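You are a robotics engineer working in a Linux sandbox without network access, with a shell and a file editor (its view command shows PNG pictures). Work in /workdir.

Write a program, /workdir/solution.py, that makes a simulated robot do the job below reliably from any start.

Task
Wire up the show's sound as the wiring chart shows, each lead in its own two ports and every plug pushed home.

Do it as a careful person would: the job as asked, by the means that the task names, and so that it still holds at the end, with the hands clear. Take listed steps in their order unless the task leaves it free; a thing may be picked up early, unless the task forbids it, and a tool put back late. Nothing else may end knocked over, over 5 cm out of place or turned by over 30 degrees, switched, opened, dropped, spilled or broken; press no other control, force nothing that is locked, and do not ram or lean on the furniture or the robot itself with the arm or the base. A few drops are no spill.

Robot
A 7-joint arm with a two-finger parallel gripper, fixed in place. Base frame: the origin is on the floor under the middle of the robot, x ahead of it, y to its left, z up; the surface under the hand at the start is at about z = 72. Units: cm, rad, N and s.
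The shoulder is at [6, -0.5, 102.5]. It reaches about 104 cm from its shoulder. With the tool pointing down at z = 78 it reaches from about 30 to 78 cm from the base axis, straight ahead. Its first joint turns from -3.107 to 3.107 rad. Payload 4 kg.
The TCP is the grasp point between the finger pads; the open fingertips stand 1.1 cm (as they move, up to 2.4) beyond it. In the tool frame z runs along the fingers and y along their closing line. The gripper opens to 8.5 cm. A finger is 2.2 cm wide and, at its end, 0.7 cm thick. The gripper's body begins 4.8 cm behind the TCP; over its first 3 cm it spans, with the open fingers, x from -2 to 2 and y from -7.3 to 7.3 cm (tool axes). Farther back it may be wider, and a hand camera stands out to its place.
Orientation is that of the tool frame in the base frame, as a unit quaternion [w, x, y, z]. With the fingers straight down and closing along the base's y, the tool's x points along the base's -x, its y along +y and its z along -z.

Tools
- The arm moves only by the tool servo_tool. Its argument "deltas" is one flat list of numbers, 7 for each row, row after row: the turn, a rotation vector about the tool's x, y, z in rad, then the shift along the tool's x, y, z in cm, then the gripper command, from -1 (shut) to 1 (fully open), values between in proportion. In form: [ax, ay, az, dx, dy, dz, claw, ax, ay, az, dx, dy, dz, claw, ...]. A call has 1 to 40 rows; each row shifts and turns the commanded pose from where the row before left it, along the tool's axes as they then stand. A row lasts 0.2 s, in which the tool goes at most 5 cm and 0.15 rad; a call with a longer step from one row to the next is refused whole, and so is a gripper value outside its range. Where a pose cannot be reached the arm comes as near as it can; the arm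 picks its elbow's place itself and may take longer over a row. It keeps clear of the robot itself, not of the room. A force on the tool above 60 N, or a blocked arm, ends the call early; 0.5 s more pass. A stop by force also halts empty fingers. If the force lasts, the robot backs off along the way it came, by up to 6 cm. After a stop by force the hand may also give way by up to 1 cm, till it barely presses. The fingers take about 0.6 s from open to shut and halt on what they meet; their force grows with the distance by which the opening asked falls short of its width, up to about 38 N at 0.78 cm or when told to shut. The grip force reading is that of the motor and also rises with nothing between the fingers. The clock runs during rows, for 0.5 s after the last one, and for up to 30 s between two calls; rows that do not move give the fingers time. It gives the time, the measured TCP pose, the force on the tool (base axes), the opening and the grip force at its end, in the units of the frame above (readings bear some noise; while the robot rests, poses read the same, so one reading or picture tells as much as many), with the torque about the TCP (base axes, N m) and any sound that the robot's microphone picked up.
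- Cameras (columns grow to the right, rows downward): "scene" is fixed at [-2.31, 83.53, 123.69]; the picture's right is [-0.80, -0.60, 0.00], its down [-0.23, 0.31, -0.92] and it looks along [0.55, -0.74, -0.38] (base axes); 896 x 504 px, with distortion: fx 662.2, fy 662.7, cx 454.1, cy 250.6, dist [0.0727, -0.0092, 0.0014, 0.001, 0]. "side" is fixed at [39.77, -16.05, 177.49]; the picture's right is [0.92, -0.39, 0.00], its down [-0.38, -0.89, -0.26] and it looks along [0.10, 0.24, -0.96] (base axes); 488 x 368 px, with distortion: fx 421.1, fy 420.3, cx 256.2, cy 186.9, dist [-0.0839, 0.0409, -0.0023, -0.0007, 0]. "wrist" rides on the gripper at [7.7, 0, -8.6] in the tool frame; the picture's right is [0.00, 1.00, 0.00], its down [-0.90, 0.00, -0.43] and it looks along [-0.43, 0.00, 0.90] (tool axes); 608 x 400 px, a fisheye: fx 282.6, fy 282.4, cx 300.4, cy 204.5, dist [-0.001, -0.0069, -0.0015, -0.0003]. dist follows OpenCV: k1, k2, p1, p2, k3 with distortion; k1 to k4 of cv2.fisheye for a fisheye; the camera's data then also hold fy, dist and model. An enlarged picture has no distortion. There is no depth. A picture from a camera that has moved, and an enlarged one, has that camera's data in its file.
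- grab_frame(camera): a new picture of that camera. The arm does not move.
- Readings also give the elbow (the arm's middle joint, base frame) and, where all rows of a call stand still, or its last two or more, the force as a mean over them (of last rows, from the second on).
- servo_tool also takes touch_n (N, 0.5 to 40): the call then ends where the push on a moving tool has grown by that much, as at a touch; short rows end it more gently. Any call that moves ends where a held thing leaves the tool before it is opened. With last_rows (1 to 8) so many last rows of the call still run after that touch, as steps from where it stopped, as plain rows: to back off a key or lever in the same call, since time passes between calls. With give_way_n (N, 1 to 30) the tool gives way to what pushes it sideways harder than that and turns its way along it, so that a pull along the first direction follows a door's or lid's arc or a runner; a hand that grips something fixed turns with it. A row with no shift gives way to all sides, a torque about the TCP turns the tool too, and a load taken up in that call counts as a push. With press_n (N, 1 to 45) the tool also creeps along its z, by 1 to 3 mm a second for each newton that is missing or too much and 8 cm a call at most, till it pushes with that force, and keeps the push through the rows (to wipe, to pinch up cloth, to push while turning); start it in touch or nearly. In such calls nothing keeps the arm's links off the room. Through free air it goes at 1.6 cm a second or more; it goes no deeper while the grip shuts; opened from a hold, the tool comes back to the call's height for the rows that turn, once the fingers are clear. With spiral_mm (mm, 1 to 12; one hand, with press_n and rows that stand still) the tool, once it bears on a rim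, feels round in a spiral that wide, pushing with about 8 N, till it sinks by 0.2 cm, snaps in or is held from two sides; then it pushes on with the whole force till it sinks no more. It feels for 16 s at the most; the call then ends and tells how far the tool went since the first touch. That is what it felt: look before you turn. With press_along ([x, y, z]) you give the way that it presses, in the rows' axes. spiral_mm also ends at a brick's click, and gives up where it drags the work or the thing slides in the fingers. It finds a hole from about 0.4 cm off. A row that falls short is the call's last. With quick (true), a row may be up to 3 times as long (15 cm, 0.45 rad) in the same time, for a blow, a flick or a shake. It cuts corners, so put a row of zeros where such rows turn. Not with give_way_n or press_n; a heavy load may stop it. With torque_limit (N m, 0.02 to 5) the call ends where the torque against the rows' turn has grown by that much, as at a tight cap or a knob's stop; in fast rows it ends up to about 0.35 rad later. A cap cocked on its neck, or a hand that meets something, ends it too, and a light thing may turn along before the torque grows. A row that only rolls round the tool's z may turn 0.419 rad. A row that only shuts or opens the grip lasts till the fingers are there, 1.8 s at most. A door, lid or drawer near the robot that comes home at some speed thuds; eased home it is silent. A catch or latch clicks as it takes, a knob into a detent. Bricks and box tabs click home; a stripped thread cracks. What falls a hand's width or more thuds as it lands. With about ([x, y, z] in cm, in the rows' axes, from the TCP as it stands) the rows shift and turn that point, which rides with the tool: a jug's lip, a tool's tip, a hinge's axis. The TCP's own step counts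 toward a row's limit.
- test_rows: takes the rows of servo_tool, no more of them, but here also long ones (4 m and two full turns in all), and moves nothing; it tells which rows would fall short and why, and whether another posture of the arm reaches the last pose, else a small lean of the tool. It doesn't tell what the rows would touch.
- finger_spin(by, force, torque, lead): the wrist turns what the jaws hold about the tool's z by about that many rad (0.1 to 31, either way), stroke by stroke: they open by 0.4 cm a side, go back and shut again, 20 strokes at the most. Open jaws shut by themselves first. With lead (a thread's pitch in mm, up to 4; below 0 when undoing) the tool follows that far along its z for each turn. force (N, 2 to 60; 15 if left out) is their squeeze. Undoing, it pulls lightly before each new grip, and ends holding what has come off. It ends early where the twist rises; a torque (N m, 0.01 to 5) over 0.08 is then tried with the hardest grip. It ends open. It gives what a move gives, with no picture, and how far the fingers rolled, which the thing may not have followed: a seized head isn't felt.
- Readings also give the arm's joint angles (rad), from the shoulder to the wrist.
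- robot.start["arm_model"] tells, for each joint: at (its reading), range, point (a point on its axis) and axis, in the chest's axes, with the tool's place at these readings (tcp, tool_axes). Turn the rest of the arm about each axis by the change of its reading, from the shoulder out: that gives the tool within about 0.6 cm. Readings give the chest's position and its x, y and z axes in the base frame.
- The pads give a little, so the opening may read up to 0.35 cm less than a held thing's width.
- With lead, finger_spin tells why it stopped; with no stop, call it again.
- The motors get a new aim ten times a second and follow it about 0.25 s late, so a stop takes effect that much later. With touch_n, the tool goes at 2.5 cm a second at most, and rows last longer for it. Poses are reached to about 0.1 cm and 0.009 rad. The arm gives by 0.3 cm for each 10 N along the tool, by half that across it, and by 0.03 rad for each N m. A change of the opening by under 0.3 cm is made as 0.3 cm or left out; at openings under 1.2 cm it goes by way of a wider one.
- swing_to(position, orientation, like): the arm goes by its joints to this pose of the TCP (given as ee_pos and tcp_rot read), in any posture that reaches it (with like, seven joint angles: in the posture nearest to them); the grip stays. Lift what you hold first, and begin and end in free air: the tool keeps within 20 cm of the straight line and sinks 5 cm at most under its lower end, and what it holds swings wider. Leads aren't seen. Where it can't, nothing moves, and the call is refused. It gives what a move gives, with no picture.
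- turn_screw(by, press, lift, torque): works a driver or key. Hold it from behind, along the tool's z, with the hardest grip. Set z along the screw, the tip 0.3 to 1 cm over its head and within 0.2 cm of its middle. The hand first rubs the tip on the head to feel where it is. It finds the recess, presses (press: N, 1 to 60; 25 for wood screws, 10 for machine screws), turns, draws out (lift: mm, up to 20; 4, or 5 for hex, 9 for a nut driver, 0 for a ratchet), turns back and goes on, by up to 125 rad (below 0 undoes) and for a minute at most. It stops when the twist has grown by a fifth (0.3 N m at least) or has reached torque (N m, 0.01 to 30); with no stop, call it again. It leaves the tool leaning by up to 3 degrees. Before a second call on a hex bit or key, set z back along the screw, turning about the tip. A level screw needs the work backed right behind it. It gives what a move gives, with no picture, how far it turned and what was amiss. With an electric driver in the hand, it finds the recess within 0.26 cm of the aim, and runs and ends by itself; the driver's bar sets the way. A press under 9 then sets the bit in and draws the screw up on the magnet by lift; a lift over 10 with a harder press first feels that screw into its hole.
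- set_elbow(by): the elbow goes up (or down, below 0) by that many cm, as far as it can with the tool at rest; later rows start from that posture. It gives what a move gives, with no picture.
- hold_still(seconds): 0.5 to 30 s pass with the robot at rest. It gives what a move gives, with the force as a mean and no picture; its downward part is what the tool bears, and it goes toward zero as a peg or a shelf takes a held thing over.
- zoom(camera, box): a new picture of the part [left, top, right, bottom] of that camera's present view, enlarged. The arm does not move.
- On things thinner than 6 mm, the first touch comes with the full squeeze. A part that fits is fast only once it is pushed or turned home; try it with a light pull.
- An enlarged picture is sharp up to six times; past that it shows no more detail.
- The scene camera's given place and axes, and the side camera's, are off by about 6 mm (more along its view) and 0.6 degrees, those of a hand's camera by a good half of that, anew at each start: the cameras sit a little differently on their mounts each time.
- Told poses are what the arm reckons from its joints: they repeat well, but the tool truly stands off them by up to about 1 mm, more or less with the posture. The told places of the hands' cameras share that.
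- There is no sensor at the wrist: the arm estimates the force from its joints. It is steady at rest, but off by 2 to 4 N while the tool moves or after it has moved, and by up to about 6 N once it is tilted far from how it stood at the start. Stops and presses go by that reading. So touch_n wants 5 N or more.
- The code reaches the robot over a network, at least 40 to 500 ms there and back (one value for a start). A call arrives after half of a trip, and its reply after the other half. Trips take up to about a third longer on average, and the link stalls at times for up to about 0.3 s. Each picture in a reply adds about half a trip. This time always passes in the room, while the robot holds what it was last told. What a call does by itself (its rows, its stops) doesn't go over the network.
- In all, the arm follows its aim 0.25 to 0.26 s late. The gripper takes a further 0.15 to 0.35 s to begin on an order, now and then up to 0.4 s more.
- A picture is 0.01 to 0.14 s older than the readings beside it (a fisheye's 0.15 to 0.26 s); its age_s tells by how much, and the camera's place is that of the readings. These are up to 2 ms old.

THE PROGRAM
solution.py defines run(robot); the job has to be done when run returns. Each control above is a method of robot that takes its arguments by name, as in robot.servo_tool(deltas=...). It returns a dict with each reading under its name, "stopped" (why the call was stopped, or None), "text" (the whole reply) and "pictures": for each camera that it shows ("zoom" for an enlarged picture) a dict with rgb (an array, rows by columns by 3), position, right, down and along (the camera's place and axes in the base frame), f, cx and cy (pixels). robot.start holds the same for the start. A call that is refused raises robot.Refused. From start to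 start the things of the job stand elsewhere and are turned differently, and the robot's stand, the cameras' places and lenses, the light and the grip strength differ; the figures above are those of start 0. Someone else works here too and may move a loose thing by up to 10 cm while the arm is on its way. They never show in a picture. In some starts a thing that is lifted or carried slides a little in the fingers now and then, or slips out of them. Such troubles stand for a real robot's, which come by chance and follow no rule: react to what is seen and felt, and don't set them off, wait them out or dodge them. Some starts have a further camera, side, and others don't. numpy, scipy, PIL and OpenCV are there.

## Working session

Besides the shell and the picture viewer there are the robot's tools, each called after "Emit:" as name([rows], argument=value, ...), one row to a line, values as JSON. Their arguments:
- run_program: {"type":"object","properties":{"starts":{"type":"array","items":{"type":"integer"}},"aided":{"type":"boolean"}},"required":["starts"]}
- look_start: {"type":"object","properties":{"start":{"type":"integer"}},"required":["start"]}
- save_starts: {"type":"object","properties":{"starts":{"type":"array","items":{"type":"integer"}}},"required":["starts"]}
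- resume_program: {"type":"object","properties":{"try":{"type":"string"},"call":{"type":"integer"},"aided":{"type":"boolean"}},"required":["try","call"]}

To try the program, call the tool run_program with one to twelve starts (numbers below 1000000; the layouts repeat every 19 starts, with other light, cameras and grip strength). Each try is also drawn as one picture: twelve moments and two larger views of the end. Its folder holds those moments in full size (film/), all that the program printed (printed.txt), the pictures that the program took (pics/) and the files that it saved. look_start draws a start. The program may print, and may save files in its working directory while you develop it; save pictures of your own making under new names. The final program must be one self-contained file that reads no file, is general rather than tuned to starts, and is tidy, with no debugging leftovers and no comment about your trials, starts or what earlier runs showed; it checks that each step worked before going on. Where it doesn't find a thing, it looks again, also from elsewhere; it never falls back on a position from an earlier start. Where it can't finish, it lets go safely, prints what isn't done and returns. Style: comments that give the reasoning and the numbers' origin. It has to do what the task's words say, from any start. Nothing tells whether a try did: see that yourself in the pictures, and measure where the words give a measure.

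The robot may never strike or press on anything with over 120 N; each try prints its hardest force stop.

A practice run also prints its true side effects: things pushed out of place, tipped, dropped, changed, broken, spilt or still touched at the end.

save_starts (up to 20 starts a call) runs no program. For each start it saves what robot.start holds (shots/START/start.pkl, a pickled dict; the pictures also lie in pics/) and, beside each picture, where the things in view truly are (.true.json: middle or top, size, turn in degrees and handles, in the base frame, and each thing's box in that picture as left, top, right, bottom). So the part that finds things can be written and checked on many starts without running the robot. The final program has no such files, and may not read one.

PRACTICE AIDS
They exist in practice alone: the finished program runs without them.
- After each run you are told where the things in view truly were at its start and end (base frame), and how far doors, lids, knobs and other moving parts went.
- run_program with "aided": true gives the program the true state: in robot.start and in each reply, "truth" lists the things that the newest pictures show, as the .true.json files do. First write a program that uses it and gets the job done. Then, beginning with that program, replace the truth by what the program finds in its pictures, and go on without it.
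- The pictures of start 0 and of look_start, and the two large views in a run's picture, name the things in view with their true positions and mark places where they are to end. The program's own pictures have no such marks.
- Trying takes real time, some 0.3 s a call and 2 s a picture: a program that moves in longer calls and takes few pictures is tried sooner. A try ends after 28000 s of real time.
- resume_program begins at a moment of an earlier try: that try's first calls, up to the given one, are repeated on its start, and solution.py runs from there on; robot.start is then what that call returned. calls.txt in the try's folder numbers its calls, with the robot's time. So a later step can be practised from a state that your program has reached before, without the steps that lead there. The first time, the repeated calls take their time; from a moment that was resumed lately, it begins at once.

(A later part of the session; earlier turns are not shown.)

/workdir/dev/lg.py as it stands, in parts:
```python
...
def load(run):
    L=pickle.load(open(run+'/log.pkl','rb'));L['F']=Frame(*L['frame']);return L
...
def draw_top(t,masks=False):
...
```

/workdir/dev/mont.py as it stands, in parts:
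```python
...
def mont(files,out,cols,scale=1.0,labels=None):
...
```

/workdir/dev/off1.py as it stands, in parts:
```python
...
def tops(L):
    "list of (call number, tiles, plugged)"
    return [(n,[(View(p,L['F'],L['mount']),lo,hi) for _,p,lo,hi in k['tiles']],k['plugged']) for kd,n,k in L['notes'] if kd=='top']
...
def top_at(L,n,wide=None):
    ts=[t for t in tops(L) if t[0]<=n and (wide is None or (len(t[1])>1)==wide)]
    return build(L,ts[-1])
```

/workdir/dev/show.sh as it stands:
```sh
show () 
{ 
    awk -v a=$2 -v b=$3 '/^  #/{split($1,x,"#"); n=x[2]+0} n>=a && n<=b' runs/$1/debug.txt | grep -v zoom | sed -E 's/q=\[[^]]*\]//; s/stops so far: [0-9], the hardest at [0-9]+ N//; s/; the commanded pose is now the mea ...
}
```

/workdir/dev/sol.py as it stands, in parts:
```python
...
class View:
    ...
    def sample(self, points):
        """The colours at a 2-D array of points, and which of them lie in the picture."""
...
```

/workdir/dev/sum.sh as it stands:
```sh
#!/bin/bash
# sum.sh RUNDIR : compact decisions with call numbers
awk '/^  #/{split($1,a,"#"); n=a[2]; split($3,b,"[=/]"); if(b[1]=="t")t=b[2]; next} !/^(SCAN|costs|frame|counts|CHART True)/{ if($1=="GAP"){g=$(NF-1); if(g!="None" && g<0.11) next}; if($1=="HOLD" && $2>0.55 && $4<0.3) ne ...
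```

Emit:
run_program(starts=[26,39,45,24,27,31,34,33,35,38])

```text
start 26: the program ran to its end; ended at 2227 s after 1171 calls; force stops 0; side effects: none; picture: runs/028_start26/film.png
truly, at the start (base frame, cm): red lead middle [64.3, -28.3, 72.3]; red plug middle [49.1, -28.2, 72.6], turned -38.0 degrees; red plug middle [49.6, -32.0, 72.6], turned 75.0 degrees; blue lead middle [77.1, -16.4, 71.8]; blue plug middle [62.8, -21.2, 72.6], turned 117.0 degrees; blue plug middle [64.5, -24.6, 72.6], turned 117.0 degrees; yellow lead middle [71.8, -34.5, 72.3]; yellow plug middle [56.8, -36.1, 72.6], turned -68.0 degrees; yellow plug middle [57.7, -39.8, 72.6], turned 69.0 degrees; white lead middle [21.7, -21.5, 72.5]; white plug middle [37.4, -18.2, 72.7], turned -82.0 degrees; white plug middle [37.4, -21.7, 72.7], turned -85.0 degrees; green lead middle [15.1, -41.1, 72.3]; green plug middle [29.9, -37.8, 72.7], turned 102.0 degrees; green plug middle [31.2, -41.4, 72.7], turned -66.0 degrees; orange lead middle [24.9, -25.0, 72.4]
truly, at the end (base frame, cm): red lead middle [66.0, -32.9, 73.6]; red plug middle [80.5, -42.3, 76.0], turned 180.0 degrees; red plug middle [51.9, -42.3, 76.0], turned 10.0 degrees; blue lead middle [62.8, -21.7, 68.3]; blue plug middle [58.7, -13.9, 47.8], turned -149.0 degrees; blue plug middle [72.5, -42.3, 76.0], turned -178.0 degrees; yellow lead middle [65.7, -30.7, 74.1]; yellow plug middle [64.5, -42.3, 76.0], turned 168.0 degrees; yellow plug middle [56.3, -42.3, 76.0], turned 2.0 degrees; white lead middle [29.4, -31.0, 74.1]; white plug middle [24.2, -43.1, 76.0], turned -3.0 degrees; white plug middle [41.5, -43.1, 76.0], turned -2.0 degrees; green lead middle [25.8, -30.6, 73.6]; green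 plug middle [19.4, -43.1, 76.0], turned -176.0 degrees; green plug middle [37.1, -43.1, 76.0], turned -7.0 degrees; orange lead middle [23.2, -31.7, 73.9]
Not done: the blue plug is not in MIXER IN 3.
The last thing to go wrong was that a finger came down on something.

start 39: the program ran to its end; ended at 1334 s after 813 calls; force stops 0; side effects: none; picture: runs/028_start39/film.png
truly, at the start (base frame, cm): red lead middle [45.2, 68.8, 72.5]; red plug middle [37.6, 55.4, 72.6], turned -108.0 degrees; red plug middle [39.4, 55.7, 72.6], turned -140.0 degrees; blue lead middle [28.6, 58.6, 72.2]; blue plug middle [34.4, 44.7, 72.6], turned -150.0 degrees; blue plug middle [37.7, 46.6, 72.6], turned -150.0 degrees; yellow lead middle [42.7, 60.3, 72.3]; yellow plug middle [47.4, 45.9, 72.6], turned 30.0 degrees; yellow plug middle [50.7, 47.4, 72.6], turned 179.0 degrees; white lead middle [34.5, 18.8, 72.3]; white plug middle [29.9, 34.0, 72.7], turned 173.0 degrees; white plug middle [33.6, 34.6, 72.7], turned 16.0 degrees; green lead middle [45.7, 12.6, 72.4]; green plug middle [48.5, 28.4, 72.7], turned 172.0 degrees; green plug middle [51.9, 26.8, 72.7], turned 166.0 degrees; orange lead middle [44.0, 19.0, 72.3]
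truly, at the end (base frame, cm): red lead middle [31.2, 73.1, 66.5]; red plug middle [25.4, 71.5, 43.9], turned -95.0 degrees; red plug middle [52.3, 75.5, 76.0], turned -90.0 degrees; blue lead middle [47.9, 62.7, 75.5]; blue plug middle [52.3, 67.5, 76.0], turned -91.0 degrees; blue plug middle [52.3, 42.5, 76.0], turned -91.0 degrees; yellow lead middle [38.9, 56.6, 73.5]; yellow plug middle [52.3, 59.5, 76.0], turned -93.0 degrees; yellow plug middle [52.3, 51.3, 76.0], turned 94.0 degrees; white lead middle [38.9, 27.4, 74.4]; white plug middle [53.1, 19.2, 76.0], turned -109.0 degrees; white plug middle [53.1, 36.5, 76.0], turned -82.0 degrees; green lead middle [42.0, 17.2, 74.5]; green plug middle [53.1, 14.4, 76.0], turned 89.0 degrees; green plug middle [53.1, 32.1, 76.0], turned -88.0 degrees; orange lead middle [40.0, 15.8, 73.6]
Not done: the red plug is not in MIXER IN 2.
The last thing to go wrong was that neither a red plug nor a hold on its cord is seen.

start 45: the program ran to its end; ended at 2304 s after 1152 calls; force stops 0; side effects: none; picture: runs/028_start45/film.png
truly, at the start (base frame, cm): red lead middle [64.3, -28.2, 72.3]; red plug middle [49.1, -28.2, 72.6], turned -38.0 degrees; red plug middle [49.6, -32.0, 72.6], turned 75.0 degrees; blue lead middle [77.1, -16.4, 71.8]; blue plug middle [62.8, -21.2, 72.6], turned 117.0 degrees; blue plug middle [64.5, -24.6, 72.6], turned 117.0 degrees; yellow lead middle [71.9, -34.4, 72.3]; yellow plug middle [56.8, -36.1, 72.6], turned -68.0 degrees; yellow plug middle [57.7, -39.8, 72.6], turned 69.0 degrees; white lead middle [21.7, -21.5, 72.5]; white plug middle [37.4, -18.2, 72.7], turned -82.0 degrees; white plug middle [37.4, -21.7, 72.7], turned -85.0 degrees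; green lead middle [15.1, -41.1, 72.3]; green plug middle [29.9, -37.8, 72.7], turned 102.0 degrees; green plug middle [31.2, -41.4, 72.7], turned -66.0 degrees; orange lead middle [24.9, -25.0, 72.4]
truly, at the end (base frame, cm): red lead middle [65.4, -33.8, 73.5]; red plug middle [80.5, -42.3, 76.0], turned 180.0 degrees; red plug middle [51.9, -42.3, 76.0], turned 5.0 degrees; blue lead middle [66.3, -21.5, 67.9]; blue plug middle [64.2, -14.3, 46.6], turned 170.0 degrees; blue plug middle [72.5, -42.2, 76.0], turned -179.0 degrees; yellow lead middle [51.8, -34.6, 74.2]; yellow plug middle [64.5, -42.3, 76.0], turned 178.0 degrees; yellow plug middle [56.3, -42.3, 76.0], turned 8.0 degrees; white lead middle [29.7, -30.6, 74.1]; white plug middle [24.2, -43.1, 76.0], turned -1.0 degrees; white plug middle [41.5, -43.1, 76.0], turned -176.0 degrees; green lead middle [25.8, -30.2, 73.6]; green plug middle [19.4, -43.1, 76.0], turned -176.0 degrees; green plug middle [37.1, -43.1, 76.0], turned -172.0 degrees; orange lead middle [23.0, -31.3, 73.8]
Not done: the blue plug is not in MIXER IN 3.
The last thing to go wrong was that no way to an open place was found.

start 24: the program ran to its end; ended at 919 s after 536 calls; force stops 0; side effects: none; picture: runs/028_start24/film.png
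truly, at the start (base frame, cm): red lead middle [20.7, 48.4, 72.3]; red plug middle [32.6, 38.2, 72.6], turned 56.0 degrees; red plug middle [33.4, 41.5, 72.6], turned 66.0 degrees; blue lead middle [28.1, 38.2, 72.3]; blue plug middle [37.3, 30.4, 72.6], turned -174.0 degrees; blue plug middle [41.0, 31.3, 72.6], turned 177.0 degrees; yellow lead middle [34.9, 46.6, 72.3]; yellow plug middle [45.3, 35.9, 72.6], turned 71.0 degrees; yellow plug middle [47.7, 38.3, 72.6], turned -136.0 degrees; white lead middle [47.2, 7.4, 72.3]; white plug middle [36.3, 19.0, 72.7], turned -158.0 degrees; white plug middle [39.3, 21.2, 72.7], turned 43.0 degrees; green lead middle [65.1, 20.3, 72.3]; green plug middle [52.0, 28.5, 72.7], turned -127.0 degrees; green plug middle [53.8, 31.8, 72.7], turned 64.0 degrees; orange lead middle [61.8, 11.4, 72.3]
truly, at the end (base frame, cm): red lead middle [28.1, 44.6, 73.5]; red plug middle [26.0, 62.1, 76.0], turned -49.0 degrees; red plug middle [46.2, 41.9, 76.0], turned 153.0 degrees; blue lead middle [33.3, 39.5, 73.7]; blue plug middle [31.7, 56.4, 76.0], turned -49.0 degrees; blue plug middle [49.3, 38.8, 76.0], turned 137.0 degrees; yellow lead middle [29.7, 51.4, 75.3]; yellow plug middle [37.3, 50.8, 76.0], turned 141.0 degrees; yellow plug middle [43.1, 45.0, 76.0], turned 142.0 degrees; white lead middle [50.3, 18.9, 73.9]; white plug middle [66.4, 22.9, 76.0], turned 128.0 degrees; white plug middle [54.2, 35.1, 76.0], turned 134.0 degrees; green lead middle [54.6, 15.7, 73.4]; green plug middle [69.8, 19.5, 76.0], turned 134.0 degrees; green plug middle [57.3, 32.0, 76.0], turned 123.0 degrees; orange lead middle [59.6, 11.3, 74.0]
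All six leads are plugged in as the chart shows.

start 27: the program ran to its end; ended at 830 s after 510 calls; force stops 0; side effects: none; picture: runs/028_start27/film.png
truly, at the start (base frame, cm): red lead middle [44.0, 62.0, 72.4]; red plug middle [38.7, 47.4, 72.6], turned -162.0 degrees; red plug middle [43.8, 47.1, 72.6], turned -87.0 degrees; blue lead middle [28.0, 60.9, 72.2]; blue plug middle [31.1, 46.0, 72.6], turned -161.0 degrees; blue plug middle [34.7, 47.3, 72.6], turned -161.0 degrees; yellow lead middle [42.5, 49.4, 72.3]; yellow plug middle [48.2, 35.3, 72.6], turned 33.0 degrees; yellow plug middle [51.4, 37.2, 72.6], turned 50.0 degrees; white lead middle [28.5, 12.7, 72.3]; white plug middle [30.4, 28.4, 72.7], turned 102.0 degrees; white plug middle [33.7, 27.7, 72.7], turned -8.0 degrees; green lead middle [45.5, -1.2, 72.3]; green plug middle [46.4, 14.7, 72.7], turned 145.0 degrees; green plug middle [50.1, 14.1, 72.7], turned 1.0 degrees; orange lead middle [36.7, 10.8, 72.3]
truly, at the end (base frame, cm): red lead middle [41.2, 51.2, 74.2]; red plug middle [52.3, 65.5, 76.0], turned -90.0 degrees; red plug middle [52.3, 36.9, 76.0], turned -102.0 degrees; blue lead middle [40.3, 45.2, 74.1]; blue plug middle [52.3, 57.5, 76.0], turned -90.0 degrees; blue plug middle [52.3, 32.5, 76.0], turned -94.0 degrees; yellow lead middle [39.4, 49.1, 73.5]; yellow plug middle [52.3, 49.5, 76.0], turned 96.0 degrees; yellow plug middle [52.3, 41.3, 76.0], turned 98.0 degrees; white lead middle [39.0, 18.1, 74.0]; white plug middle [53.1, 9.2, 76.0], turned -88.0 degrees; white plug middle [53.1, 26.5, 76.0], turned 90.0 degrees; green lead middle [40.8, 9.3, 73.8]; green plug middle [53.1, 4.4, 76.0], turned 88.0 degrees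; green plug middle [53.1, 22.1, 76.0], turned 79.0 degrees; orange lead middle [40.1, 6.2, 73.8]
All six leads are plugged in as the chart shows.

start 31: the program ran to its end; ended at 809 s after 513 calls; force stops 0; side effects: none; picture: runs/028_start31/film.png
truly, at the start (base frame, cm): red lead middle [71.3, -29.1, 72.3]; red plug middle [57.2, -34.6, 72.6], turned 81.0 degrees; red plug middle [59.0, -37.9, 72.6], turned 100.0 degrees; blue lead middle [56.2, -20.2, 70.6]; blue plug middle [41.6, -23.3, 72.6], turned 113.0 degrees; blue plug middle [43.3, -26.9, 72.6], turned 115.0 degrees; yellow lead middle [63.0, -45.7, 72.3]; yellow plug middle [49.3, -41.5, 72.6], turned -112.0 degrees; yellow plug middle [47.7, -44.9, 72.6], turned 54.0 degrees; white lead middle [12.2, -22.8, 72.3]; white plug middle [28.1, -23.6, 72.7], turned -94.0 degrees; white plug middle [27.5, -27.3, 72.7], turned -97.0 degrees; green lead middle [19.3, -43.2, 72.3]; green plug middle [35.3, -43.1, 72.7], turned 67.0 degrees; green plug middle [34.8, -46.8, 72.7], turned -90.0 degrees; orange lead middle [18.9, -31.6, 72.3]
truly, at the end (base frame, cm): red lead middle [61.3, -36.2, 74.0]; red plug middle [75.5, -47.3, 76.0], turned 180.0 degrees; red plug middle [46.9, -47.3, 76.0], turned 0.0 degrees; blue lead middle [54.0, -35.1, 77.8]; blue plug middle [67.5, -47.3, 76.0], turned -180.0 degrees; blue plug middle [42.5, -47.3, 76.0], turned 0.0 degrees; yellow lead middle [53.5, -35.4, 74.7]; yellow plug middle [59.5, -47.3, 76.0], turned 2.0 degrees; yellow plug middle [51.3, -47.3, 76.0], turned 160.0 degrees; white lead middle [27.8, -34.0, 73.8]; white plug middle [19.2, -48.1, 76.0], turned -176.0 degrees; white plug middle [36.5, -48.1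, 76.0], turned 180.0 degrees; green lead middle [19.4, -35.5, 73.9]; green plug middle [14.4, -48.1, 76.0], turned -1.0 degrees; green plug middle [32.1, -48.1, 76.0], turned -170.0 degrees; orange lead middle [16.2, -35.1, 73.9]
All six leads are plugged in as the chart shows.

start 34: the program ran to its end; ended at 1174 s after 670 calls; force stops 0; side effects: none; picture: runs/028_start34/film.png
truly, at the start (base frame, cm): red lead middle [46.1, 48.6, 72.4]; red plug middle [37.4, 35.9, 72.6], turned 149.0 degrees; red plug middle [40.8, 34.6, 72.6], turned 155.0 degrees; blue lead middle [29.2, 37.5, 72.2]; blue plug middle [36.4, 24.3, 72.6], turned -144.0 degrees; blue plug middle [39.5, 26.5, 72.6], turned -144.0 degrees; yellow lead middle [48.7, 42.4, 72.4]; yellow plug middle [48.0, 26.0, 72.6], turned 180.0 degrees; yellow plug middle [52.8, 29.5, 72.6], turned 176.0 degrees; white lead middle [28.9, 0.3, 72.3]; white plug middle [29.4, 16.2, 72.7], turned 155.0 degrees; white plug middle [33.1, 15.7, 72.7], turned -2.0 degrees; green lead middle [50.6, -11.3, 72.3]; green plug middle [47.9, 3.0, 72.7], turned -161.0 degrees; green plug middle [51.3, 4.6, 72.7], turned 29.0 degrees; orange lead middle [43.4, -1.6, 72.3]
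truly, at the end (base frame, cm): red lead middle [45.0, 42.4, 74.2]; red plug middle [52.3, 55.5, 76.0], turned 89.0 degrees; red plug middle [52.3, 26.9, 76.0], turned 90.0 degrees; blue lead middle [40.7, 34.6, 73.8]; blue plug middle [52.3, 47.5, 76.0], turned -92.0 degrees; blue plug middle [52.3, 22.5, 76.0], turned 92.0 degrees; yellow lead middle [43.9, 41.3, 73.7]; yellow plug middle [52.3, 39.5, 76.0], turned -102.0 degrees; yellow plug middle [52.3, 31.3, 76.0], turned -92.0 degrees; white lead middle [39.0, 7.8, 73.7]; white plug middle [53.1, -0.8, 76.0], turned -90.0 degrees; white plug middle [53.1, 16.5, 76.0], turned -90.0 degrees; green lead middle [40.6, 2.4, 73.8]; green plug middle [53.1, -5.6, 76.0], turned 74.0 degrees; green plug middle [53.1, 12.1, 76.0], turned 89.0 degrees; orange lead middle [40.2, -3.9, 73.7]
All six leads are plugged in as the chart shows.

start 33: the program ran to its end; ended at 1518 s after 780 calls; force stops 0; side effects: none; picture: runs/028_start33/film.png
truly, at the start (base frame, cm): red lead middle [28.6, 70.1, 72.6]; red plug middle [32.6, 55.9, 72.6], turned -153.0 degrees; red plug middle [34.6, 56.3, 72.6], turned -152.0 degrees; blue lead middle [27.5, 68.3, 72.3]; blue plug middle [25.2, 53.3, 72.6], turned -7.0 degrees; blue plug middle [27.6, 53.3, 72.6], turned -1.0 degrees; yellow lead middle [37.6, 63.6, 72.3]; yellow plug middle [41.0, 48.7, 72.6], turned 35.0 degrees; yellow plug middle [44.2, 50.6, 72.6], turned -163.0 degrees; white lead middle [37.2, 11.7, 72.6]; white plug middle [23.6, 19.2, 72.7], turned 68.0 degrees; white plug middle [28.7, 24.3, 72.8], turned -149.0 degrees; green lead middle [46.3, 19.4, 72.3]; green plug middle [42.3, 33.3, 72.7], turned -161.0 degrees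; green plug middle [45.6, 35.3, 72.7], turned 34.0 degrees; orange lead middle [32.9, 21.9, 72.3]
truly, at the end (base frame, cm): red lead middle [36.0, 61.2, 74.5]; red plug middle [47.3, 46.9, 76.0], turned -88.0 degrees; red plug middle [47.3, 75.5, 76.0], turned 90.0 degrees; blue lead middle [34.5, 56.1, 74.1]; blue plug middle [47.3, 67.5, 76.0], turned -90.0 degrees; blue plug middle [47.3, 42.5, 76.0], turned -92.0 degrees; yellow lead middle [35.4, 59.7, 74.4]; yellow plug middle [47.3, 59.5, 76.0], turned -99.0 degrees; yellow plug middle [47.3, 51.3, 76.0], turned 99.0 degrees; white lead middle [33.0, 27.7, 74.3]; white plug middle [48.1, 19.2, 76.0], turned -93.0 degrees; white plug middle [48.1, 36.5, 76.0], turned 90.0 degrees; green lead middle [35.7, 21.6, 73.8]; green plug middle [48.1, 14.4, 76.0], turned -89.0 degrees; green plug middle [48.1, 32.1, 76.0], turned -87.0 degrees; orange lead middle [35.8, 16.0, 73.6]
All six leads are plugged in as the chart shows.

start 35: the program ran to its end; ended at 736 s after 506 calls; force stops 0; side effects: none; picture: runs/028_start35/film.png
truly, at the start (base frame, cm): red lead middle [72.4, 8.2, 72.3]; red plug middle [57.9, 4.2, 72.6], turned -53.0 degrees; red plug middle [59.4, 0.6, 72.6], turned -35.0 degrees; blue lead middle [64.0, 18.6, 72.3]; blue plug middle [51.9, 9.5, 72.6], turned 125.0 degrees; blue plug middle [54.5, 6.8, 72.6], turned 87.0 degrees; yellow lead middle [75.7, 10.9, 72.5]; yellow plug middle [65.2, -0.3, 72.6], turned 167.0 degrees; yellow plug middle [68.7, -2.3, 72.6], turned 140.0 degrees; white lead middle [32.5, -6.2, 72.2]; white plug middle [44.6, 4.1, 72.7], turned -56.0 degrees; white plug middle [46.7, 0.9, 72.7], turned -56.0 degrees; green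 lead middle [37.5, -31.4, 72.3]; green plug middle [46.6, -19.0, 72.7], turned -23.0 degrees; green plug middle [49.8, -21.1, 72.7], turned -30.0 degrees; orange lead middle [42.2, -23.0, 72.3]
truly, at the end (base frame, cm): red lead middle [76.5, 9.1, 73.8]; red plug middle [86.8, 12.9, 76.0], turned -135.0 degrees; red plug middle [66.6, -7.4, 76.0], turned -135.0 degrees; blue lead middle [64.0, 6.9, 73.9]; blue plug middle [81.2, 7.2, 76.0], turned -136.0 degrees; blue plug middle [63.5, -10.5, 76.0], turned 45.0 degrees; yellow lead middle [62.0, 8.2, 73.9]; yellow plug middle [75.5, 1.6, 76.0], turned -138.0 degrees; yellow plug middle [69.7, -4.2, 76.0], turned 47.0 degrees; white lead middle [43.3, -11.4, 75.4]; white plug middle [47.6, -27.5, 76.0], turned -135.0 degrees; white plug middle [59.8, -15.3, 76.0], turned -135.0 degrees; green lead middle [44.6, -12.9, 74.9]; green plug middle [44.2, -30.9, 76.0], turned 44.0 degrees; green plug middle [56.7, -18.4, 76.0], turned -130.0 degrees; orange lead middle [36.1, -20.8, 73.7]
All six leads are plugged in as the chart shows.

start 38: the program ran to its end; ended at 878 s after 541 calls; force stops 0; side effects: none; picture: runs/028_start38/film.png
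truly, at the start (base frame, cm): red lead middle [52.7, 39.7, 72.3]; red plug middle [48.4, 24.9, 72.6], turned 58.0 degrees; red plug middle [51.7, 25.0, 72.6], turned 168.0 degrees; blue lead middle [41.6, 34.3, 72.3]; blue plug middle [39.7, 19.3, 72.6], turned 171.0 degrees; blue plug middle [43.5, 19.2, 72.6], turned 133.0 degrees; yellow lead middle [57.7, 33.3, 72.4]; yellow plug middle [57.9, 18.3, 72.6], turned -177.0 degrees; yellow plug middle [61.4, 18.7, 72.6], turned -165.0 degrees; white lead middle [38.4, -9.6, 72.3]; white plug middle [39.9, 6.6, 72.7], turned -7.0 degrees; white plug middle [43.5, 5.2, 72.7], turned 30.0 degrees; green lead middle [59.2, -16.8, 72.3]; green plug middle [58.2, -1.0, 72.7], turned 160.0 degrees; green plug middle [62.0, -1.2, 72.7], turned 3.0 degrees; orange lead middle [45.3, -11.7, 72.3]
truly, at the end (base frame, cm): red lead middle [51.1, 30.9, 74.3]; red plug middle [62.3, 45.5, 76.0], turned 95.0 degrees; red plug middle [62.3, 16.9, 76.0], turned 92.0 degrees; blue lead middle [49.8, 25.7, 73.9]; blue plug middle [62.3, 37.5, 76.0], turned 101.0 degrees; blue plug middle [62.3, 12.5, 76.0], turned 92.0 degrees; yellow lead middle [48.7, 27.8, 74.1]; yellow plug middle [62.3, 29.5, 76.0], turned -97.0 degrees; yellow plug middle [62.3, 21.3, 76.0], turned -93.0 degrees; white lead middle [48.9, -3.0, 74.1]; white plug middle [63.1, -10.8, 76.0], turned -90.0 degrees; white plug middle [63.1, 6.5, 76.0], turned -88.0 degrees; green lead middle [49.9, -6.3, 74.0]; green plug middle [63.1, -15.6, 76.0], turned 89.0 degrees; green plug middle [63.1, 2.1, 76.0], turned -60.0 degrees; orange lead middle [50.3, -13.2, 73.5]
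All six leads are plugged in as the chart shows.
```

```bash
cd /workdir; for s in 26 45 39; do echo == $s; dev/sum.sh runs/028_start$s 125 | grep -v "GAP.*None" | awk '{split($1,a,"#")} a[2]>290' | head -24; done
```

```text
== 26
#293 t496 GAP MIXER MON 1.0 0.873791
#298 t514 AGAIN MIXER MON 1.0 True
#321 t544 GRASP red HOST OUT [-15.2 4.8] [-15.3 5.3 0.3] [-83.0 17 0] 2.2 cost 0.3
#346 t585 SHIFT cord red [-13.4 16.6] -69.2 at [-14.6 20.3 0.2] [-5.7 0 0] behind 3.9 cost 2.1 by [-3 -4] 0.0
#370 t630 GRASP red MIXER IN 2 [-16.6 12.3] [-16.7 12.6 0.3] [-79.4 17 0] 1.8 cost 1.0
#395 t669 SHIFT cord blue [-20.6 18.2] -63.2 at [-23.5 24.5 0.2] [138.2 0 0] behind 6.9 cost 1.9 by [3 -6] 0.0
#419 t719 GRASP blue GUEST OUT [-22.1 17.0] [-22.5 17.2 0.4] [-15.6 13 6] 2.2 cost 1.0
#444 t758 TROUBLE no blue plug is seen
#465 t791 ENDS blue [array([-30.5, 26.3])]
#465 t791 SHIFT cord blue [-30.5 26.2] 176.0 at [-26.1 26.0 0.2] [71.5 0 0] behind 4.4 cost 2.7 by [14 -13] 0.0
#502 t863 ENDS blue [array([-30.4, 19.5])]
#502 t863 SHIFT cord blue [-30.4 19.5] -166.6 at [-25.6 20.6 0.2] [167.8 0 0] behind 4.9 cost 2.1 by [15 -7] 0.0
#529 t928 ENDS blue [array([-30.6, 19.3])]
#529 t928 SHIFT cord blue [-30.5 19.2] -170.6 at [-22.5 21.3 0.2] [-35.1 0 0] behind 8.4 cost 2.6 by [13 -14] 0.0
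#557 t992 ENDS blue [array([-30.3, 16.2])]
#557 t992 SHIFT cord blue [-30.2 16.2] -168.6 at [-25.9 17.0 0.2] [-35.6 0 0] behind 4.4 cost 1.9 by [15 -2] 0.0
#586 t1054 ENDS blue [array([-30.5, 16.8])]
#586 t1054 SHIFT cord blue [-30.4 16.7] -171.3 at [-23.2 18.0 0.2] [0.1 0 0] behind 7.4 cost 1.9 by [15 -15] 0.0
#616 t1120 TROUBLE seen from close by, the plug can't be taken
#629 t1139 TROUBLE seen from close by, the plug can't be taken
#668 t1194 ENDS white [array([-26.1, -4.7]), array([-18.4, -17.4])]
#668 t1194 SHIFT cord white [-18.4 -17.4] 106.6 at [-17.3 -21.1 0.2] [-27.3 0 0] behind 3.9 cost 1.0 by [5 7] 0.0
#699 t1254 SHIFT cord white [-22.4 -6.1] 113.5 at [-20.9 -9.7 0.2] [-45 0 0] behind 3.9 cost 0.8 by [3 2] 0.0
#735 t1324 GRASP white RECORDER A [-23.8 -6.3] [-23.6 -6.8 0.3] [113.5 17 0] 2.4 cost 0.0
== 45
#316 t555 GRASP red HOST OUT [-15.2 4.8] [-15.3 5.3 0.3] [-82.5 17 0] 2.2 cost 0.3
#342 t601 SHIFT cord red [-12.3 13.4] -79.3 at [-14.1 20.0 0.2] [-30.3 0 0] behind 6.9 cost 1.9 by [-3 -2] 0.0
#366 t648 GRASP red MIXER IN 2 [-14.4 11.7] [-14.5 12.1 0.4] [-71.6 13 6] 2.2 cost 0.9
#393 t694 GRASP blue GUEST OUT [-20.4 18.6] [-20.7 19.0 0.3] [-60.9 13 -3] 2.2 cost 0.6
#398 t704 BACKOUT [-1.0 1.8]
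#403 t719 NOSNAP [0.5 0.3 -0.5]
#408 t726 GAP GUEST OUT 0.4 0.7227346
#413 t752 AGAIN GUEST OUT 0.4 True
#428 t771 TROUBLE no blue plug is seen
#445 t799 ENDS blue [array([-30.3, 28.3])]
#445 t799 SHIFT cord blue [-30.2 28.2] -180.0 at [-25.8 28.2 0.2] [-180 0 0] behind 4.4 cost 5.4 by [13 -15] 0.0
#480 t877 ENDS blue [array([-30.7, 20.3])]
#480 t877 SHIFT cord blue [-30.6 20.3] -169.3 at [-25.8 21.2 0.2] [-33.3 0 0] behind 4.9 cost 4.1 by [15 -10] 0.0
#508 t938 ENDS blue [array([-30.7, 19.5])]
#508 t938 SHIFT cord blue [-30.6 19.5] -168.0 at [-23 21.4 0.2] [43.5 0 0] behind 7.9 cost 5.1 by [13 -15] 0.0
#534 t999 ENDS blue [array([-30.2, 17.1])]
#534 t999 SHIFT cord blue [-30.2 17.1] -167.3 at [-25.9 18.0 0.2] [126.1 0 0] behind 4.4 cost 3.7 by [14 1] 0.0
#560 t1058 ENDS blue [array([-30.4, 18.5])]
#560 t1058 SHIFT cord blue [-30.4 18.5] -171.3 at [-23.9 19.1 0.2] [108.6 0 0] behind 6.4 cost 5.4 by [9 1] 0.0
#588 t1121 SHIFT cord white [-22.6 -9.0] 110.7 at [-21.3 -12.7 0.2] [-3.7 0 0] behind 3.9 cost 0.8 by [2 3] 0.0
#624 t1196 GRASP white RECORDER A [-24.5 -8.1] [-24.2 -8.5 0.3] [119.2 17 0] 2.4 cost 0.0
#663 t1267 GRASP white MIXER A [-20.7 -7.5] [-20.6 -8.0 0.3] [99.6 17 0] 2.4 cost 0.0
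#709 t1345 ENDS blue [array([-30.6, 19])]
#709 t1345 SHIFT cord blue [-30.5 18.9] -174.6 at [-26.1 19.3 0.2] [53.3 0 0] behind 4.4 cost 5.8 by [15 -1] 0.0
== 39
#306 t548 GRASP blue MIXER IN 3 [-17.2 9.0] [-17.5 9.4 0.3] [-56.2 17 0] 2.2 cost 0.0
#330 t590 SHIFT cord red [-16.4 16.6] -111.7 at [-14.9 20.3 0.2] [114.2 0 0] behind 3.9 cost 5.4 by [5 -6] 0.0
#336 t607 TROUBLE a finger came down on something
#353 t635 SHIFT barrel red [-16.2 16.6] -112.0 at [-16.5 15.8 0.7] [76.9 7 24] behind -0.7 cost 6.5 by [-1 -9] 45.0
#384 t700 GRASP red HOST OUT [-19.1 7.3] [-19.2 7.8 0.3] [-86.2 17 0] 2.2 cost 0.4
#412 t749 TROUBLE no red plug is seen
#421 t760 ENDS red [array([-30.3, 29.5])]
#421 t760 SHIFT cord red [-30.2 29.5] -139.3 at [-27.0 31.6 0.2] [73.6 5 0] behind 3.9 cost 8.3 by [13 -15] 0.0
#452 t822 ENDS red [array([-30.7, 31.3])]
#452 t822 TROUBLE neither a red plug nor a hold on its cord is seen
#465 t840 ENDS red [array([-30.6, 31.9])]
#465 t840 TROUBLE neither a red plug nor a hold on its cord is seen
#475 t854 ENDS red [array([-30.8, 31.6])]
#475 t854 TROUBLE neither a red plug nor a hold on its cord is seen
#493 t880 ENDS red [array([-30.6, 32])]
#493 t880 TROUBLE neither a red plug nor a hold on its cord is seen
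#506 t900 GRASP white RECORDER A [-23.4 -6.7] [-23.3 -7.2 0.3] [99.6 17 0] 2.4 cost 0.0
#534 t950 GRASP white MIXER A [-19.7 -6.0] [-19.6 -6.5 0.3] [99.6 17 0] 2.4 cost 0.0
#550 t982 GAP MIXER A 0.1 0.883058
#568 t1005 ENDS red [array([-30.7, 31.6])]
#568 t1005 TROUBLE neither a red plug nor a hold on its cord is seen
#584 t1029 ENDS red [array([-30.6, 32])]
#584 t1029 TROUBLE neither a red plug nor a hold on its cord is seen
#593 t1040 ENDS red [array([-30.7, 31.6])]
```

```bash
cd /workdir; cat > dev/strips.py <<'F'
from off1 import *
# strips.py cols scale side RUN:n,n ...   (side l/r/a = left half, right half, all)
ims=[];names=[]
for a in sys.argv[4:]:
    r,ns=a.split(':');L=load('runs/0%s_start%s'%tuple(r.split('s')))
    for n in ns.split(','):
        im=draw_top(top_at(L,int(n),True),False);w=im.shape[1]
        ims.append({'l':im[:,:int(w*.56)],'r':im[:,int(w*.44):],'a':im}[sys.argv[3]]);names.append(r+':'+n)
h=min(i.shape[0] for i in ims);w=min(i.shape[1] for i in ims)
mont([np.ascontiguousarray(i[:h,:w]) for i in ims],'dev/m1.png',int(sys.argv[1]),float(sys.argv[2]),names)
F
python3 dev/strips.py 4 0.62 l 28s26:395,419,465,502 28s45:393,445,480,508 28s39:353,384,421,452; source dev/show.sh; show 028_start26 466 486 170
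```

```text
 #467 servo t=796/1027 [-26.1 26.04 7.27] [72. 0. 0.] F[1. 0. 1.] o=0.00 stops so far: 1
 #468 servo t=800/1030 [-26.11 26.09 1.95] [72. 0. 0.] F[2. 0. 1.] o=0.00 {'touch_n': 12} stops so far: 1
 #469 servo t=802/1034 [-26.09 26.13 0.41] [71. 0. -0.] F[ 2. -0. 3.] o=0.00 {'touch_n': 12} stops so far: 1
 #470 servo t=803/1036 [-26.1 26.14 0.39] [72. 0. 0.] F[ 3. -0. 5.] o=0.00 stops so far: 1
 #472 servo t=812/1066 [-12.61 13.24 0.38] [72. 0. 0.] F[-2. 2. 6.] o=0.00 {'touch_n': 15} stops so far: 1
 #473 servo t=814/1071 [-12.27 13.04 7.2 ] [71. 0. 0.] F[ 1. -0. -0.] o=0.00 stops so far: 1
 #474 servo t=822/1087 [-12.34 13.1 25.8 ] [72. 0. 0.] F[-1. -0. -1.] o=0.00 {'touch_n': 12} stops so far: 1
 #476 servo t=826/1094 [-26.31 30.21 25.24] [ 0. 20. 14.] F[-1. -1. 1.] o=0.00 stops so far: 1
 #477 servo t=827/1097 [-26.59 30.35 25.61] [-0. 20. 15.] F[-1. -0. -1.] o=0.00 stops so far: 1
 #480 servo t=830/1101 [-26.56 11.03 25.07] [-0. 20. 0.] F[ 1. -1. -0.] o=0.00 stops so far: 1
 #481 servo t=832/1102 [-26.59 11.04 25.21] [ 0. 20. 0.] F[ 1. -1. -1.] o=0.00 stops so far: 1
 #484 servo t=835/1105 [-26.62 -11.98 25.26] [ 0. 20. 0.] F[1. 1. 1.] o=0.00 stops so far: 1
```

View /workdir/dev/m1.png

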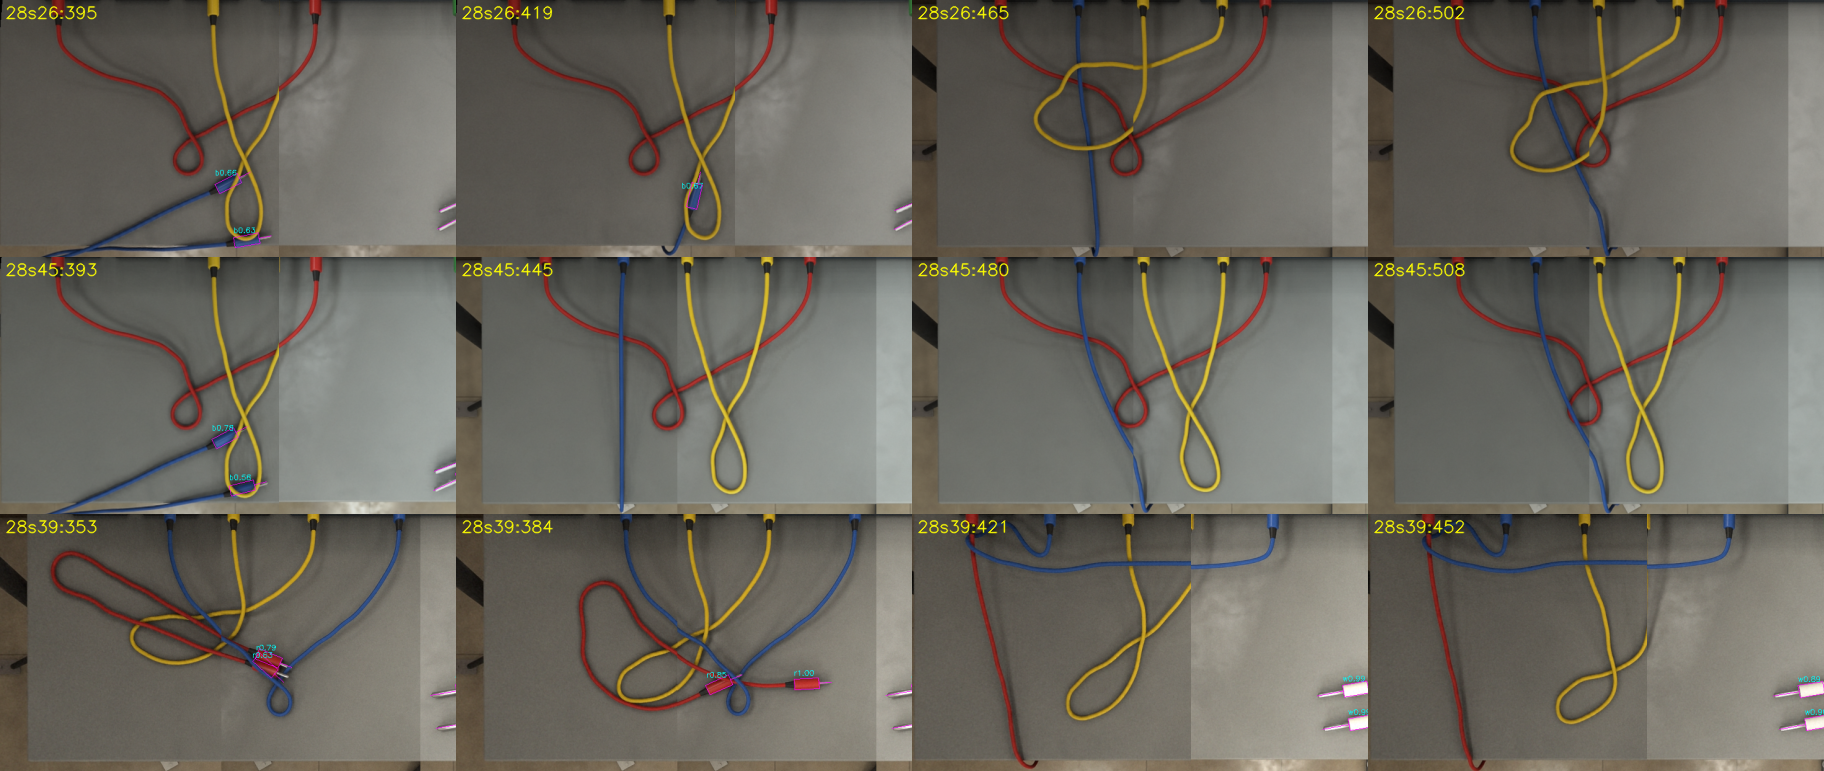

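```bash
cd /workdir; cat > dev/off7.py <<'F'
from off1 import *
for r in ['028_start24','028_start27','028_start31','028_start35','028_start39','028_start45','023_start29','023_start49']:
    L=load('runs/'+r);t=[t for t in tops(L) if len(t[1])>1][1];out=[]
    for v,lo,hi in t[1]:
        xs=np.arange(-29.3,-26,0.02);ys=(lo[1]+hi[1])/2+np.linspace(-10,10,40)
        c,s=v.sample(np.dstack([*np.meshgrid(xs,ys,indexing='ij'),np.zeros((len(xs),40))]))
        g=np.median(np.linalg.norm(c[4:]-c[:-4],axis=2),1);out.append(xs[2+g.argmax()])
    print(r,np.round(out,2))
F
python3 dev/off7.py
```

```text
028_start24 [-27.9  -27.94 -27.92]
028_start27 [-27.92 -27.86 -27.94]
028_start31 [-27.88 -27.9  -27.94]
028_start35 [-27.9  -27.88 -27.88]
028_start39 [-27.86 -27.88 -27.96]
028_start45 [-27.84 -27.86 -27.92]
023_start29 [-27.88 -27.86 -28.  ]
023_start49 [-27.86 -27.9  -27.88]
```

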